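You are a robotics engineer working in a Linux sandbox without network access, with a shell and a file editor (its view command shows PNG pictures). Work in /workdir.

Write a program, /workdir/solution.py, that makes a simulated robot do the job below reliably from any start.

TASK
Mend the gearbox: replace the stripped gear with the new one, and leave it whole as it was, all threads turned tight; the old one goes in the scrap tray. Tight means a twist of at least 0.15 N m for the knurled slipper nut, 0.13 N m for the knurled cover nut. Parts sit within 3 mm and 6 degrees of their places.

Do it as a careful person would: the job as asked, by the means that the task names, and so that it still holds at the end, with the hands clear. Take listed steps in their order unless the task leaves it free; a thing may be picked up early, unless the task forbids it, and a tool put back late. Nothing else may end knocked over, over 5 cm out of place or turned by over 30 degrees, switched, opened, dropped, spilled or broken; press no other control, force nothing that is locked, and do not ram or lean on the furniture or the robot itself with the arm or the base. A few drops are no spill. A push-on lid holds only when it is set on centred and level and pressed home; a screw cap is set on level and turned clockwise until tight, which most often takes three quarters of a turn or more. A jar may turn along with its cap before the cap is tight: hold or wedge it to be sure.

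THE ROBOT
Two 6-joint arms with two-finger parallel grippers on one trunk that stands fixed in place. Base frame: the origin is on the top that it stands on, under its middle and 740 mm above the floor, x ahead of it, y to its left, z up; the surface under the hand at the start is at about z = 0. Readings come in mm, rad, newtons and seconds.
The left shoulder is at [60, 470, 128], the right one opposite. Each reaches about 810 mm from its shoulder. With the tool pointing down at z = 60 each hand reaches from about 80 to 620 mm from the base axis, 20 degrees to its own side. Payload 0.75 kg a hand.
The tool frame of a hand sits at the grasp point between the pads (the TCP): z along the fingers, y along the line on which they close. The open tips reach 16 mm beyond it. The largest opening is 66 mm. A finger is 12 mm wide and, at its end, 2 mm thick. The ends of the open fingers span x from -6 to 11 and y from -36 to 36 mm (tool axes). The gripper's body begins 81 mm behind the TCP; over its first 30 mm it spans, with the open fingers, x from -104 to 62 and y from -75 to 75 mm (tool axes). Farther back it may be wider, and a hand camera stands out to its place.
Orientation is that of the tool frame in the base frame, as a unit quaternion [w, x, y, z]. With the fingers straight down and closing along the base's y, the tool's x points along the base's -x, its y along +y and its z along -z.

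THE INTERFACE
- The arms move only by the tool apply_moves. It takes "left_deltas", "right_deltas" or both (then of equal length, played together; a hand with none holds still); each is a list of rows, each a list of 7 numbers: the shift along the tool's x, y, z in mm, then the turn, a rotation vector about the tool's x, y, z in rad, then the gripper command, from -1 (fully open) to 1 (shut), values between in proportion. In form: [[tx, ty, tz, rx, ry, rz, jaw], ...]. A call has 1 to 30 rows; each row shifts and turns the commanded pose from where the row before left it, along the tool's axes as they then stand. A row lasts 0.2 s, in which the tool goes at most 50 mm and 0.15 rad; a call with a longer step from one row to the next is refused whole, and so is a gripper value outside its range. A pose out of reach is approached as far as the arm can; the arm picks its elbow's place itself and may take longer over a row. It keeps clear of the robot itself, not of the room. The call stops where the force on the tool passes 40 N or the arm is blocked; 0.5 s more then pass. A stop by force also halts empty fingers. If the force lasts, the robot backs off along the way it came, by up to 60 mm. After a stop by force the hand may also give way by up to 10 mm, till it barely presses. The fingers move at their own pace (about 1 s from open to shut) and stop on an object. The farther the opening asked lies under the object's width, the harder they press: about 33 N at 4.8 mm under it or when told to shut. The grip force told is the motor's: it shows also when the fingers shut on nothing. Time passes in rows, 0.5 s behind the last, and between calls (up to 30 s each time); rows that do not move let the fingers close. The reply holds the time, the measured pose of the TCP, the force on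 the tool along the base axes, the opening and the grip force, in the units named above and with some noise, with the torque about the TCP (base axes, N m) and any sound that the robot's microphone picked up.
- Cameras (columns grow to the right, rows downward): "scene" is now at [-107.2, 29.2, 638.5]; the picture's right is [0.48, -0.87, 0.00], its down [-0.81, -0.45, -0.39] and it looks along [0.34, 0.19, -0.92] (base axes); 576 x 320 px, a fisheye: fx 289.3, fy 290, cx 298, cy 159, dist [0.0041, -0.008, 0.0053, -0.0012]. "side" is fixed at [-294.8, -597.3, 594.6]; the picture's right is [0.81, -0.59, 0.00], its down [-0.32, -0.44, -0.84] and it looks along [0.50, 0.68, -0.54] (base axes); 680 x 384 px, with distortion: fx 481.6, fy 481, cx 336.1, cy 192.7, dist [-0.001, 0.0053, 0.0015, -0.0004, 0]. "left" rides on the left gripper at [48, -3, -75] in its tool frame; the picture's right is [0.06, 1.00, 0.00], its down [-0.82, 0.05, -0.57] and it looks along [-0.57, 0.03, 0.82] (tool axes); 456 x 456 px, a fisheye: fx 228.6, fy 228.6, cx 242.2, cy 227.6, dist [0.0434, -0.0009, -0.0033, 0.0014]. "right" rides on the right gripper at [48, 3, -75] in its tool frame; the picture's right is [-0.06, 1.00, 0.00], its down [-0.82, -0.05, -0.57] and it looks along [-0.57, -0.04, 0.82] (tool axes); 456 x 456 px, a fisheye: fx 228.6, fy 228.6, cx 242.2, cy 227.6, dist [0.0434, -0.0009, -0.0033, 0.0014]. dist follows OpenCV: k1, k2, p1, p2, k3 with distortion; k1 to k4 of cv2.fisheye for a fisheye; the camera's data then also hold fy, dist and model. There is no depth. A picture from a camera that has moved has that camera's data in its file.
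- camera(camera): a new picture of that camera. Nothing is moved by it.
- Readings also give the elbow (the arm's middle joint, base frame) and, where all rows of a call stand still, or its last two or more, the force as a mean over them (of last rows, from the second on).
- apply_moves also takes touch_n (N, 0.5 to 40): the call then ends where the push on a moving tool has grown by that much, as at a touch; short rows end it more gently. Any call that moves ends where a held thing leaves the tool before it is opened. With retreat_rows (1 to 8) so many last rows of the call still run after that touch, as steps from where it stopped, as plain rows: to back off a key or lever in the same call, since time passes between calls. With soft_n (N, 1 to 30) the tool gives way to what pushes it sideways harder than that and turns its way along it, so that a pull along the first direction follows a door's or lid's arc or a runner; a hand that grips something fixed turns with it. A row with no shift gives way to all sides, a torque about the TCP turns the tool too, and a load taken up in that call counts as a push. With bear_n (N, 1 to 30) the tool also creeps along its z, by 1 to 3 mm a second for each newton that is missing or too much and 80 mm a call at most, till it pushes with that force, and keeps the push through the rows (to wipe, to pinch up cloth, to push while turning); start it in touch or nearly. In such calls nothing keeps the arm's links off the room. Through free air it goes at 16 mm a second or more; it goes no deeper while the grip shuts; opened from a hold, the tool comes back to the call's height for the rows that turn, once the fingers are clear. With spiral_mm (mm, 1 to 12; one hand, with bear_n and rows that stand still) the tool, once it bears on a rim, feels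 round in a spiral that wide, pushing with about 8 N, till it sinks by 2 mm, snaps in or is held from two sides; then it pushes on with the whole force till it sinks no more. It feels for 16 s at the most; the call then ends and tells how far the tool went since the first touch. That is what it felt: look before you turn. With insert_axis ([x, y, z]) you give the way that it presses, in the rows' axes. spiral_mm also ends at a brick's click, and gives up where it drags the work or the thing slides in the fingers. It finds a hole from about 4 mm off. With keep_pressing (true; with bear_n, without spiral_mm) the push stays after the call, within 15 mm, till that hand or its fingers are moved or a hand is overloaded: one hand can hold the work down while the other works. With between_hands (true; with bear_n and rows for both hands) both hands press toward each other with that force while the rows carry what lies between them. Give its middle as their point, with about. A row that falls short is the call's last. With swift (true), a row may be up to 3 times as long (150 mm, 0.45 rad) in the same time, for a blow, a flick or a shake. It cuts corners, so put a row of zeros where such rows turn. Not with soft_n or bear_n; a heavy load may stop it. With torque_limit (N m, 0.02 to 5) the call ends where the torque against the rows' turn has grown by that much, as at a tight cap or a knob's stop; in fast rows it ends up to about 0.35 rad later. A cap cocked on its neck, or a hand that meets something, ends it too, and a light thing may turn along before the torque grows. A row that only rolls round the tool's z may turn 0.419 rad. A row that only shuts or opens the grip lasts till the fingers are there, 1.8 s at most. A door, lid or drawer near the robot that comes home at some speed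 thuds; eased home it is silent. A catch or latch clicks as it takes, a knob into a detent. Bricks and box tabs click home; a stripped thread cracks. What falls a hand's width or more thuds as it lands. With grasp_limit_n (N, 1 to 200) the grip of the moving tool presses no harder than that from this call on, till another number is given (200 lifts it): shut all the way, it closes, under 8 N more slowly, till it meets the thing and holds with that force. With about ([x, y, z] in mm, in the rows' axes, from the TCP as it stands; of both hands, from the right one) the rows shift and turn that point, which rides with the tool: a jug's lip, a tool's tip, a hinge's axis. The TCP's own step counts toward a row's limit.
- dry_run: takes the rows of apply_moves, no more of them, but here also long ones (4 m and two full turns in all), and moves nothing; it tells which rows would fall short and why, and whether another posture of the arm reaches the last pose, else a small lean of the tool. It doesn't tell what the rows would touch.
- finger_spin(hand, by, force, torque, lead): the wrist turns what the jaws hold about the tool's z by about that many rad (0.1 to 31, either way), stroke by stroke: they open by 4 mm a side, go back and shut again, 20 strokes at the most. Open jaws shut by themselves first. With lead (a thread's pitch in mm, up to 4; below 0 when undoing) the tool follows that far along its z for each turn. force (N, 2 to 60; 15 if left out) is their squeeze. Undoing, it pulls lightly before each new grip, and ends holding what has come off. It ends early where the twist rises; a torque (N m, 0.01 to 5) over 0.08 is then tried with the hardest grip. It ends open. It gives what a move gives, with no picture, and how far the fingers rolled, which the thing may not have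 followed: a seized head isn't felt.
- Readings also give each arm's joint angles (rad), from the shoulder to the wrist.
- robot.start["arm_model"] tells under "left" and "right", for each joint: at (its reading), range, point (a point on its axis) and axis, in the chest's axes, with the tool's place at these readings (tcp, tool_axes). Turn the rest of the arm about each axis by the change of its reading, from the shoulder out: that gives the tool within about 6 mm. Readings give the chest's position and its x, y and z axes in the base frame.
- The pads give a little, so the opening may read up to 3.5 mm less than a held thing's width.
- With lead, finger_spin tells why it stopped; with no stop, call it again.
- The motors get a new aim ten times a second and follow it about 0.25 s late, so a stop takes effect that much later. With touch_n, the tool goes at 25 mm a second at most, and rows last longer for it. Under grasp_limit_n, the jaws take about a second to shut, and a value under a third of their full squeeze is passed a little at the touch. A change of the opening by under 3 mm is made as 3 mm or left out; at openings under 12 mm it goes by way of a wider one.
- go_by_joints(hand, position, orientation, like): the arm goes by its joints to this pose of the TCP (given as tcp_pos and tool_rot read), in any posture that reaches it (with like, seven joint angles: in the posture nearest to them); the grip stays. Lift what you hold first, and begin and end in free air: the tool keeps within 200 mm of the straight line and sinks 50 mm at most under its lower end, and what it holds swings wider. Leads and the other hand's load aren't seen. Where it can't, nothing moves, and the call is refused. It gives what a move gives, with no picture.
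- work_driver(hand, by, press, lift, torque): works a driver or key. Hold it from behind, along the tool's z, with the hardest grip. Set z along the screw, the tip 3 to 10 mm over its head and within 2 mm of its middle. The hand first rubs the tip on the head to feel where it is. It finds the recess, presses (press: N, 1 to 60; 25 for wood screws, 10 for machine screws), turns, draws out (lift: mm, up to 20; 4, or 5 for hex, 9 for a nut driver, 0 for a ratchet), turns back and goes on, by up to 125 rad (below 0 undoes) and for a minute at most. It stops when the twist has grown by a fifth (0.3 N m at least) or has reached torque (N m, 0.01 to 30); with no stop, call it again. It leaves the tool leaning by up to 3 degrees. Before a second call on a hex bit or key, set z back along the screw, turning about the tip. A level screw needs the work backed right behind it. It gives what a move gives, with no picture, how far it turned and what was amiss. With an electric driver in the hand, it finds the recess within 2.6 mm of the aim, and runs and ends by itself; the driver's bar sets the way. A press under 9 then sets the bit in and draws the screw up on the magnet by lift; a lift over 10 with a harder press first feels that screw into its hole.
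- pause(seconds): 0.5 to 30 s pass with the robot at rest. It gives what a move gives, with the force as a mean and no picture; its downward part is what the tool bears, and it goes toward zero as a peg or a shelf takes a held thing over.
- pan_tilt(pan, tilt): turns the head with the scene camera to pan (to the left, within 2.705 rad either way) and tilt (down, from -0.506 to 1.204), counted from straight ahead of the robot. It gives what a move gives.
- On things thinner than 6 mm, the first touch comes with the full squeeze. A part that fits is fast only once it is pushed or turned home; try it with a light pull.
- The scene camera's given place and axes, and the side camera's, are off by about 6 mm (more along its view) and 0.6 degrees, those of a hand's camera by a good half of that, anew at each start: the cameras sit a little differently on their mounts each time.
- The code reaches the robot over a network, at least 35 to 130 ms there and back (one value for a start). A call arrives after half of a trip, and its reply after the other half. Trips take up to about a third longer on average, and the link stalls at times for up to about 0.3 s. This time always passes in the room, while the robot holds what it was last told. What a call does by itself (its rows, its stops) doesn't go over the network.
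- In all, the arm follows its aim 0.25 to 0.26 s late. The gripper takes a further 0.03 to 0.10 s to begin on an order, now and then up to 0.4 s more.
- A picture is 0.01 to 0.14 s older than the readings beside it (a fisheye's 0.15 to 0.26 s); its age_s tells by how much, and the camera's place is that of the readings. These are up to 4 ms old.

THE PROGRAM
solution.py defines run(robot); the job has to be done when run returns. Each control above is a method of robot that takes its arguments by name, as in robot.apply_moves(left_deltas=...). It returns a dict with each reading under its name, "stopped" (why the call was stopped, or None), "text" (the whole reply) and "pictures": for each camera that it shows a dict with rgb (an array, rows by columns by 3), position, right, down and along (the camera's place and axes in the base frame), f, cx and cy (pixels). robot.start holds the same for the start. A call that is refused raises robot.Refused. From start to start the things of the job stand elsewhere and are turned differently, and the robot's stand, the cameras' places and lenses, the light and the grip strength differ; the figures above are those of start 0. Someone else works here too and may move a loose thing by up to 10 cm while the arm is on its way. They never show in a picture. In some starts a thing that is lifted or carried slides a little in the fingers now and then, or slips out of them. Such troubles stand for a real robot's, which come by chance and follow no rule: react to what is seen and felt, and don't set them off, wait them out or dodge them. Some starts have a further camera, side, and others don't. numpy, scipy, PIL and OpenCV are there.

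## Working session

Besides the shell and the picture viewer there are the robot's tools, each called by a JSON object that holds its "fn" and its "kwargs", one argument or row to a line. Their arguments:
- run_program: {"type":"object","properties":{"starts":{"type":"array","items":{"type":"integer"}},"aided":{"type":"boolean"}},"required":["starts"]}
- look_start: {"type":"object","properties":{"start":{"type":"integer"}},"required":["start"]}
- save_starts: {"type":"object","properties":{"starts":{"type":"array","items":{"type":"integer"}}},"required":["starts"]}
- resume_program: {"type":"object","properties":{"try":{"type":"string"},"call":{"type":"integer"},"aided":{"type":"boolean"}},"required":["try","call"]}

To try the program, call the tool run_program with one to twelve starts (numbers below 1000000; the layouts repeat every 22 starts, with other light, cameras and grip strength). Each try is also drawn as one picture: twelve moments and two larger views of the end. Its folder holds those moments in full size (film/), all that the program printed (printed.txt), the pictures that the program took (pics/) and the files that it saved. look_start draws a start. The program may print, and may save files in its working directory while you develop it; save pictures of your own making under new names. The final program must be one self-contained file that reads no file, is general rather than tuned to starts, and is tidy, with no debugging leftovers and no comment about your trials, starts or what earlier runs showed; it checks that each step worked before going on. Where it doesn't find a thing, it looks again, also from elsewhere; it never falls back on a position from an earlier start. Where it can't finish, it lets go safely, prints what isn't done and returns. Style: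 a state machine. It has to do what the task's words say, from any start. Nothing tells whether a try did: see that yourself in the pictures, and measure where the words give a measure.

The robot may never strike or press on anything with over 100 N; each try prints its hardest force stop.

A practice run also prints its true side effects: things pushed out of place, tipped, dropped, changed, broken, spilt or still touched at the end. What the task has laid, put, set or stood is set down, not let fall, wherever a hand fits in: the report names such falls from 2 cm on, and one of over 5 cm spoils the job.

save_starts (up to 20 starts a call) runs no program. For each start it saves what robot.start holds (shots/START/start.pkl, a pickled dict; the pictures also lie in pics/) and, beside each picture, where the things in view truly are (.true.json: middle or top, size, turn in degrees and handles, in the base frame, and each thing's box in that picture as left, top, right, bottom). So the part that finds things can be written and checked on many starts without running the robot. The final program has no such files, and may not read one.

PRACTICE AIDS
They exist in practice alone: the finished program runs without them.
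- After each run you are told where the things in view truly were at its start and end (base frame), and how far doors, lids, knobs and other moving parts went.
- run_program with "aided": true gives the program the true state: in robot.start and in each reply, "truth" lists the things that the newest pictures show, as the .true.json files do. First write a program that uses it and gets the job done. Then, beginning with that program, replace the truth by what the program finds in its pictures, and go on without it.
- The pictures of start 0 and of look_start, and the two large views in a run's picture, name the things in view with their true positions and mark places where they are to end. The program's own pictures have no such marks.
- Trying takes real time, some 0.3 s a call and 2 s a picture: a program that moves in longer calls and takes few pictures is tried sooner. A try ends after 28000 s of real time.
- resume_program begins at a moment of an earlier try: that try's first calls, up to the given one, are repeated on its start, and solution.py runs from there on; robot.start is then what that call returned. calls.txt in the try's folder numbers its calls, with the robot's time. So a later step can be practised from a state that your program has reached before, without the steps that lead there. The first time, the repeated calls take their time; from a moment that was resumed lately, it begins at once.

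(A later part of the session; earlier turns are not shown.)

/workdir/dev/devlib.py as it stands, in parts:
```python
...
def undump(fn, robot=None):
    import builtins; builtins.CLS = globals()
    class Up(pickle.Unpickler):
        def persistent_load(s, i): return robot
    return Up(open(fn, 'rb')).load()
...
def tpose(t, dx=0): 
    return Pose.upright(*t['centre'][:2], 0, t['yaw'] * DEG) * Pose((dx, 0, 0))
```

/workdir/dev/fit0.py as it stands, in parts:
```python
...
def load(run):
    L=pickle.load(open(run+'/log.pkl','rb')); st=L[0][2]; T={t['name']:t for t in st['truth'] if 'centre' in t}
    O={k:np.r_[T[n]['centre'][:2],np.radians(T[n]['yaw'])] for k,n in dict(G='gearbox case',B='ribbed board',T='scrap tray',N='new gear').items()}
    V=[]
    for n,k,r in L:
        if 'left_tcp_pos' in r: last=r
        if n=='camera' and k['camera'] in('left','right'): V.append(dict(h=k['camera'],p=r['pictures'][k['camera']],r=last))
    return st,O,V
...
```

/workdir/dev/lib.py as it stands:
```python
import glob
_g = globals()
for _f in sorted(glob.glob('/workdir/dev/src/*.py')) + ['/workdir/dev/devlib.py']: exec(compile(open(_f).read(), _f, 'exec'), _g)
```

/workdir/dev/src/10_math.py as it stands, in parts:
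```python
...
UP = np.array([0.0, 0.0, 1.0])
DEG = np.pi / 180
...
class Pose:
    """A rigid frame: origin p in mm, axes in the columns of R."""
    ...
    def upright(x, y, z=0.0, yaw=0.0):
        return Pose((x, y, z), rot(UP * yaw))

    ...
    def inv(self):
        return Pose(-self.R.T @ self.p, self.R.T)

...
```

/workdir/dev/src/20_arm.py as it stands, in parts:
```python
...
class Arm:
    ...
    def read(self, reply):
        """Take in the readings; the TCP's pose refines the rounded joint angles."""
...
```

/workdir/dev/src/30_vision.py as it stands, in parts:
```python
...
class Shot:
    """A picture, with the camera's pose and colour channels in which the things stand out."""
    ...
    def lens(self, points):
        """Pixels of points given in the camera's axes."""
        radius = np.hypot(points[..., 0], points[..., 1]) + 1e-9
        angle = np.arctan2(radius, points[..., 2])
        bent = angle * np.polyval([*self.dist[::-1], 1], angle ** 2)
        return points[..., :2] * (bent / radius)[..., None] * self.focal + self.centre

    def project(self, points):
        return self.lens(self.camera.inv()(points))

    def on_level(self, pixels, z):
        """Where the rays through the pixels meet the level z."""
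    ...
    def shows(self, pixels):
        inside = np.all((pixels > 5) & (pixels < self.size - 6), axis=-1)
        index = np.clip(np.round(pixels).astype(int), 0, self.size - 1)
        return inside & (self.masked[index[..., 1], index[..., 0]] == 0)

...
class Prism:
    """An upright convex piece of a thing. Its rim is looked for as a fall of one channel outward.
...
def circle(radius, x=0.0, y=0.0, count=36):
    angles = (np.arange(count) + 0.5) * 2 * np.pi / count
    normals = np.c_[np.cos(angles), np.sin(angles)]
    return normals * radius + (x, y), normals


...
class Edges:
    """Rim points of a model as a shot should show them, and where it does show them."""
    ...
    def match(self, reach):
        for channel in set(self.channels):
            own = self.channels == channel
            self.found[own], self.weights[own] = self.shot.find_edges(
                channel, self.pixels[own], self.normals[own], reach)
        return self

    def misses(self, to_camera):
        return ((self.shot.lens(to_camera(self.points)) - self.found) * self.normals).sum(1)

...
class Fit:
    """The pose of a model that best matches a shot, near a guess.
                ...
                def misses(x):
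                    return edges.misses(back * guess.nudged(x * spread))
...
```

View /tmp/s.png

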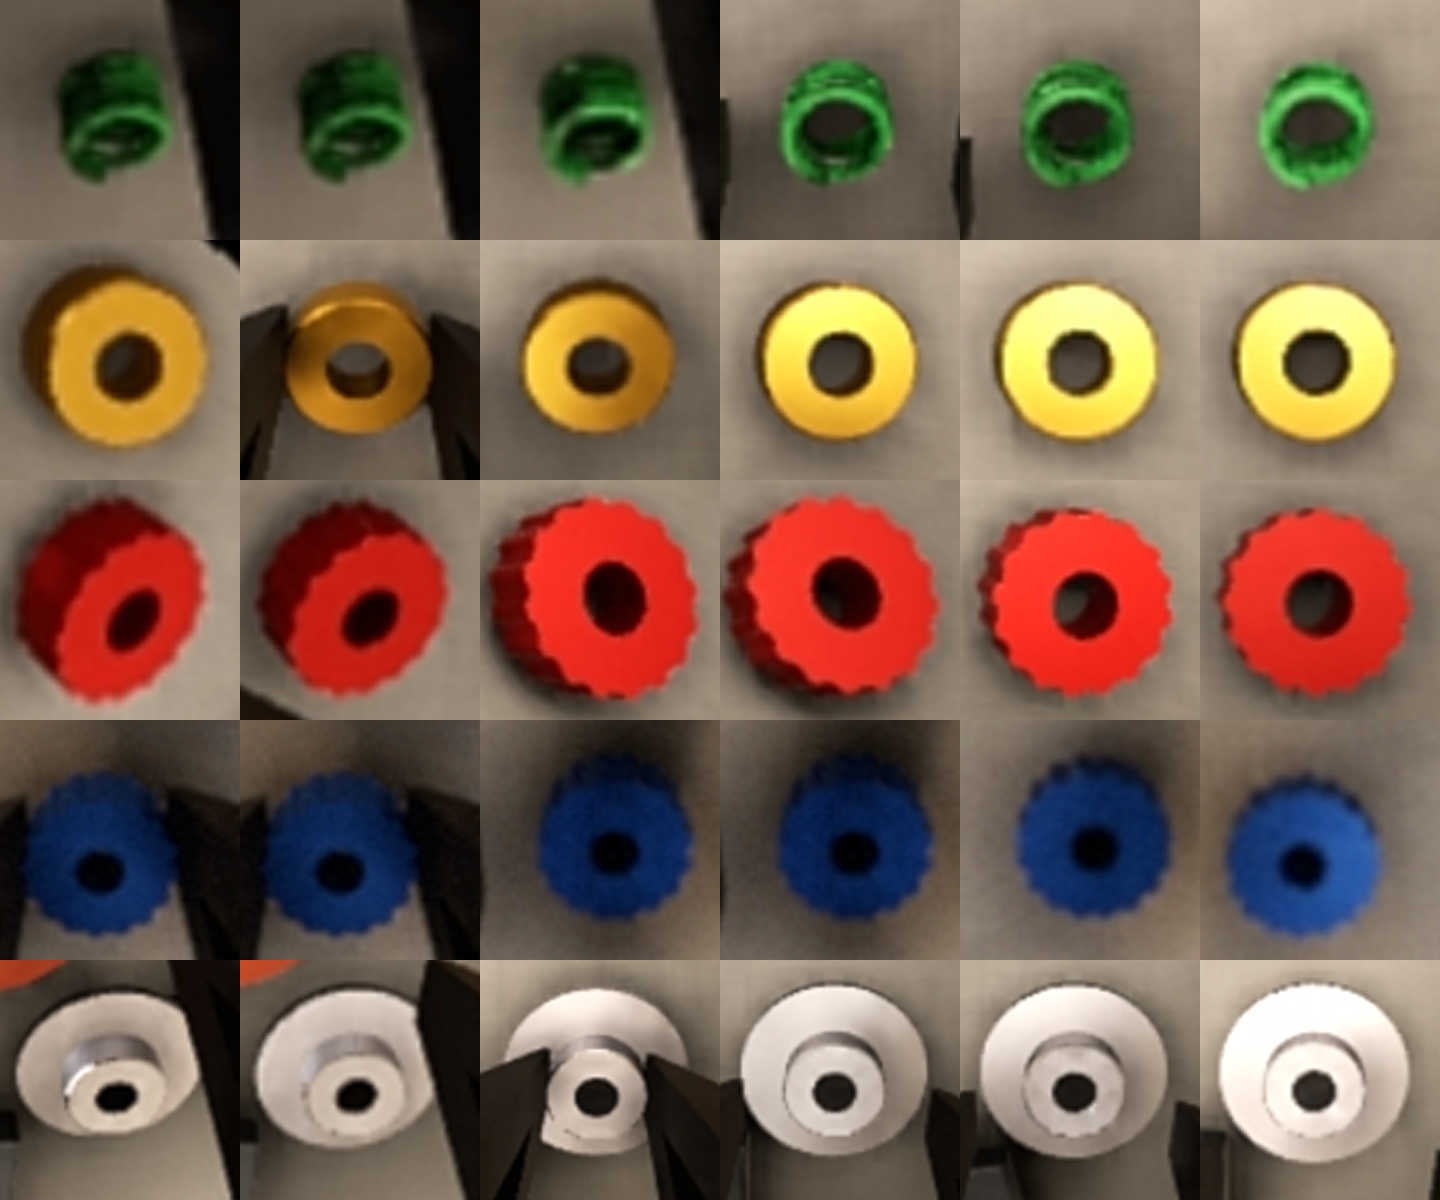

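```bash
cd /workdir/dev; cat > pm1.py <<'EOF'
exec(open('lib.py').read()); exec(open('x1.py').read())
shots = undump('/tmp/shots21.pkl')
old = Shot.channel
def channel(self, name):
    if name[-1] == '2' and name not in self.channels and not name.startswith('not '):
        r, g, b = np.moveaxis(np.log(self.rgb.astype(np.float32) + 10), 2, 0)
        self.channels[name] = dict(blue2=b - r, yellow2=r - b, red2=r - g, green2=g - (r + b) / 2)[name]
    return old(self, name)
Shot.channel = channel
D = {'slipper spring': (7.3, 1.5, 11.5, 5.2, 'green'), 'spring collar': (10, 0, 7, 4.25, 'yellow'), 'knurled slipper nut': (11.2, 0, 11, 4, 'red'), 'knurled cover nut': (9.6, 0, 13, 3, 'blue'), 'friction disc': (20.5, 0, 4, 4.25, 'red')}
for name, (r, z0, z1, rb, col) in D.items():
  for ch in (col, col + '2', 'any'):
    rows = {'near': [], 'far': [], 'bore': []}; k = 0
    for s in shots:
        t = s.truth.get(name)
        if not t or t['foot_top_z'][0] > .5: continue
        p = np.array([*t['centre'][:2], 0]); u = s.project(p)
        if not s.shows(u[None])[0] or np.linalg.norm(p - s.camera.p) > 190: continue
        B = Prism(circle(rb, count=18), 0, z1, 'any' if 'spring' != name[-6:] else 'not green2', 'top', solid=False)
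        f = Fit(s, [Prism(circle(r, count=28), z0, z1, col + '2', 'far'), B], Pose(p), [3, 3, .05, .001, .001, .001])
        if f.good < 18: continue
        k += 1
        for key, P in (('near', Prism(circle(r, count=48), z0, z1, ch, 'near')), ('far', Prism(circle(r, count=48), z0, z1, ch, 'far')), ('bore', Prism(circle(rb, count=18), 0, z1, ch if ch == 'any' else 'not ' + ch, 'top', solid=False))):
            e = Edges(s, [P], f.pose).match(4); tc = s.camera.inv() * f.pose
            n = e.points * (1, 1, 0); n /= np.linalg.norm(n, axis=1)[:, None]
            dr = ((s.lens(tc(e.points + n)) - e.pixels) * e.normals).sum(1); dz = ((s.lens(tc(e.points + UP)) - e.pixels) * e.normals).sum(1)
            rows[key].append(np.c_[dr, dz, -e.misses(tc)][e.weights > .3])
    out = ''
    for key, v in rows.items():
        v = np.vstack(v); x = least_squares(lambda x: v[:, :2] @ x - v[:, 2], [0, 0], loss='cauchy', f_scale=.6); res = np.abs(x.fun)
        out += f' {key} dr {x.x[0]:.2f} dz {x.x[1]:.2f} med {np.median(res):.2f} in {np.mean(res < .9):.2f} |'
    print(name[-10:], k, ch, out)
EOF
python pm1.py
```

```text
per spring 3 green  near dr -1.03 dz 3.14 med 0.33 in 0.75 | far dr -0.32 dz 0.72 med 0.36 in 0.79 | bore dr -0.47 dz -0.07 med 0.39 in 0.71 |
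per spring 3 green2  near dr -1.05 dz 3.14 med 0.48 in 0.66 | far dr -0.63 dz 1.13 med 0.51 in 0.89 | bore dr -0.33 dz -0.22 med 0.30 in 0.72 |
per spring 3 any  near dr -1.23 dz 1.94 med 0.46 in 0.82 | far dr -0.98 dz 1.07 med 0.56 in 0.75 | bore dr 0.70 dz 1.06 med 0.99 in 0.46 |
ing collar 8 yellow  near dr 0.23 dz 3.98 med 0.29 in 0.97 | far dr 0.23 dz -0.63 med 0.11 in 1.00 | bore dr -1.22 dz -1.04 med 0.31 in 0.92 |
ing collar 8 yellow2  near dr 0.26 dz 4.42 med 0.28 in 0.96 | far dr 0.26 dz -0.85 med 0.13 in 0.98 | bore dr -1.24 dz -0.92 med 0.30 in 0.92 |
ing collar 8 any  near dr -0.60 dz -0.38 med 0.52 in 0.78 | far dr -0.64 dz 0.25 med 0.20 in 0.95 | bore dr -0.21 dz 0.09 med 0.23 in 1.00 |
lipper nut 18 red  near dr -0.51 dz 2.53 med 0.36 in 0.96 | far dr -0.09 dz -0.30 med 0.22 in 1.00 | bore dr -0.85 dz -0.10 med 0.28 in 0.94 |
lipper nut 18 red2  near dr -0.48 dz 2.73 med 0.39 in 0.93 | far dr -0.11 dz -0.37 med 0.24 in 1.00 | bore dr -1.03 dz -0.25 med 0.34 in 0.83 |
lipper nut 18 any  near dr -0.26 dz 2.61 med 0.38 in 0.91 | far dr -0.14 dz -0.34 med 0.24 in 0.99 | bore dr -0.04 dz 0.25 med 0.10 in 1.00 |
 cover nut 3 blue  near dr -0.73 dz 5.95 med 0.30 in 0.71 | far dr -0.22 dz 0.12 med 0.21 in 1.00 | bore dr -0.89 dz 1.10 med 0.44 in 0.87 |
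 cover nut 3 blue2  near dr -0.80 dz 5.76 med 0.31 in 0.71 | far dr -0.34 dz -0.03 med 0.22 in 1.00 | bore dr -1.06 dz 1.11 med 0.48 in 0.78 |
 cover nut 3 any  near dr -0.46 dz 2.95 med 0.31 in 0.90 | far dr -0.26 dz 0.24 med 0.19 in 0.99 | bore dr -0.33 dz 1.20 med 0.26 in 1.00 |
ction disc 3 red  near dr 0.13 dz 0.99 med 0.12 in 1.00 | far dr 0.12 dz -0.24 med 0.11 in 1.00 | bore dr -0.95 dz -1.30 med 0.16 in 1.00 |
ction disc 3 red2  near dr 0.20 dz 1.17 med 0.12 in 1.00 | far dr 0.19 dz -0.17 med 0.12 in 1.00 | bore dr -1.04 dz -1.24 med 0.16 in 1.00 |
ction disc 3 any  near dr 0.05 dz -0.42 med 0.21 in 0.96 | far dr 0.04 dz -0.28 med 0.06 in 1.00 | bore dr -0.11 dz -0.17 med 0.12 in 1.00 |
```

```bash
cd /workdir/dev; cat > st0.py <<'EOF'
exec(open('lib.py').read())
import json
for i in range(22):
    T = {}
    for f in glob.glob(f'/workdir/shots/{i}/pics/*.true.json'):
        for t in json.load(open(f))['things']:
            if 'centre' in t: T[t['name']] = t
    st = pickle.load(open(f'/workdir/shots/{i}/start.pkl', 'rb'))
    try: b, t, g, l = [tpose(T[n]) for n in ('ribbed board', 'scrap tray', 'gearbox case', 'leaflet')]
    except KeyError as e: print(i, 'missing', e); continue
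    d = t.p - b.p; F = Pose.upright(*(b.p + t.p)[:2] / 2, 0, np.arctan2(d[1], d[0])); r = lambda p: np.r_[(F.inv() * p).p[:2], (F.inv() * p).yaw / DEG].round()
    print(i, 'mid', F.p[:2].round(), round(F.yaw / DEG), 'len', round(np.linalg.norm(d)), 'case', r(g), 'leaf', r(l), 'board', r(b)[2], 'tray', r(t)[2], 'hands', np.round(st['left_tcp_pos']), np.round(st['right_tcp_pos']))
st = pickle.load(open('/workdir/shots/7/start.pkl', 'rb')); s = Shot(st['pictures']['scene'])
print('mast', s.on_level([[(955 - 633) / 1.1, 232 / 1.1], [(925 - 633) / 1.1, 232 / 1.1]], 30), 'far edge', s.on_level([[(900 - 633) / 1.1, 28 / 1.1], [(1100 - 633) / 1.1, 33 / 1.1]], 0))
for i, u in ((5, (250, 133)), (11, (1550 - 1266, 145)), (13, (300, 458 - 352))):
    s = Shot(pickle.load(open(f'/workdir/shots/{i}/start.pkl', 'rb'))['pictures']['scene']); print(i, s.on_level(np.array([u]) / 1.1, 0))
print(st['arm_model']['left']['range'])
EOF
python st0.py
```

```text
0 mid [108.   0.] -92 len 454 case [-28.  67. -10.] leaf [ -9. 271.   1.] board 3.0 tray -14.0 hands [324. 140. 242.] [ 326. -134.  243.]
1 mid [156.  36.] -84 len 455 case [-27.  48. -17.] leaf [ 39. 237. -11.] board 8.0 tray 19.0 hands [298. 188. 281.] [275. -88. 288.]
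2 mid [189.  20.] -83 len 517 case [  8. -10. -38.] leaf [-68. 239.  -4.] board -8.0 tray -29.0 hands [345.  71. 241.] [ 308. -173.  294.]
3 mid [126.  12.] -88 len 481 case [-18.  57. -13.] leaf [ 50. 234.  -1.] board -1.0 tray -24.0 hands [276.  84. 288.] [ 315. -159.  281.]
4 mid [182.  12.] -88 len 527 case [ 50.  -2. -26.] leaf [-57. 242.   1.] board -7.0 tray 9.0 hands [395. 469. 203.] [ 282. -309.  345.]
5 mid [381. -55.] 94 len 541 case [-18.  -8.  20.] leaf [-40. 211.  -6.] board -0.0 tray -17.0 hands [325. 136. 242.] [ 310. -170.  243.]
6 mid [191.  36.] -88 len 495 case [-36.  -9. -34.] leaf [-51. 232.  -7.] board -2.0 tray -4.0 hands [312. 164. 243.] [348. -60. 241.]
7 mid [366. -66.] 92 len 554 case [  7. -31.  24.] leaf [-85. 192.  -6.] board 1.0 tray 9.0 hands [335. 108. 242.] [ 326. -136.  242.]
8 mid [154.  40.] -88 len 485 case [ 27.   7. -20.] leaf [-47. 269. -15.] board 7.0 tray 8.0 hands [338.  99. 242.] [ 352. -223.  243.]
9 mid [136.  36.] -96 len 478 case [ 10.  12. -19.] leaf [-54. 272.  -2.] board 4.0 tray -8.0 hands [342.  87. 241.] [ 318. -152.  242.]
10 mid [196. -53.] -85 len 492 case [-41.  -0.  24.] leaf [ 33. 234.  -9.] board 0.0 tray -26.0 hands [288.  12. 241.] [ 341. -308.  300.]
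11 mid [409. -66.] 88 len 531 case [ 55.  28. -16.] leaf [-81. 232.   1.] board -2.0 tray -14.0 hands [327. 134. 242.] [339. -99. 242.]
12 mid [140.   6.] -86 len 486 case [ 51.  50. -12.] leaf [ 43. 237.  -5.] board -4.0 tray 3.0 hands [288.  13. 241.] [ 390. -451.  276.]
13 mid [421. -69.] 87 len 495 case [10. -5. 30.] leaf [-13. 245.   7.] board 8.0 tray 33.0 hands [327. 131. 242.] [ 319. -150.  242.]
14 mid [176.  16.] -84 len 516 case [-42.  11.  28.] leaf [-40. 247.   1.] board 2.0 tray -1.0 hands [317. 155. 243.] [ 330. -123.  242.]
15 mid [152.  -8.] -84 len 506 case [-37.  27. -16.] leaf [ 54. 218.  -0.] board -5.0 tray -3.0 hands [341.  91. 242.] [ 300. -186.  298.]
16 mid [160.  34.] -95 len 483 case [-29.  -1.  27.] leaf [ -5. 263.   4.] board 6.0 tray -8.0 hands [303. 182. 243.] [342. -86. 241.]
17 mid [152.  22.] -92 len 493 case [-23.  -6.  28.] leaf [-97. 196.   1.] board 0.0 tray -20.0 hands [312. 165. 285.] [ 320. -149.  243.]
18 mid [174.  16.] -92 len 504 case [-2. -7. 29.] leaf [-74. 242.   0.] board 5.0 tray -9.0 hands [347.  64. 241.] [ 316. -156.  243.]
19 mid [164.   4.] -94 len 506 case [ -8.  27. -29.] leaf [-58. 261.   2.] board 6.0 tray -12.0 hands [350.  45. 241.] [ 347. -232.  244.]
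20 mid [136.  28.] -90 len 459 case [ 6. 26. 37.] leaf [-30. 296.  17.] board 7.0 tray 17.0 hands [342.  88. 242.] [ 347. -231.  244.]
21 mid [166.  28.] -93 len 478 case [18. 40. 41.] leaf [ -2. 265.   5.] board 6.0 tray -19.0 hands [347.  62. 241.] [ 319. -150.  242.]
mast [[16.07  6.81 30.  ]
 [17.09 65.02 30.  ]] far edge [[ 607.57  157.63    0.  ]
 [ 603.78 -449.68    0.  ]]
5 [[650.44 -38.53   0.  ]]
11 [[ 588.63 -135.32    0.  ]]
13 [[597.75  88.07   0.  ]]
[[-3.05433, 3.05433], [-1.81514, 1.22173], [0.0, 0.0], [0.03491, 3.10669], [-3.05433, 3.05433], [-1.8326, 2.19911], [-3.05433, 3.05433]]
```

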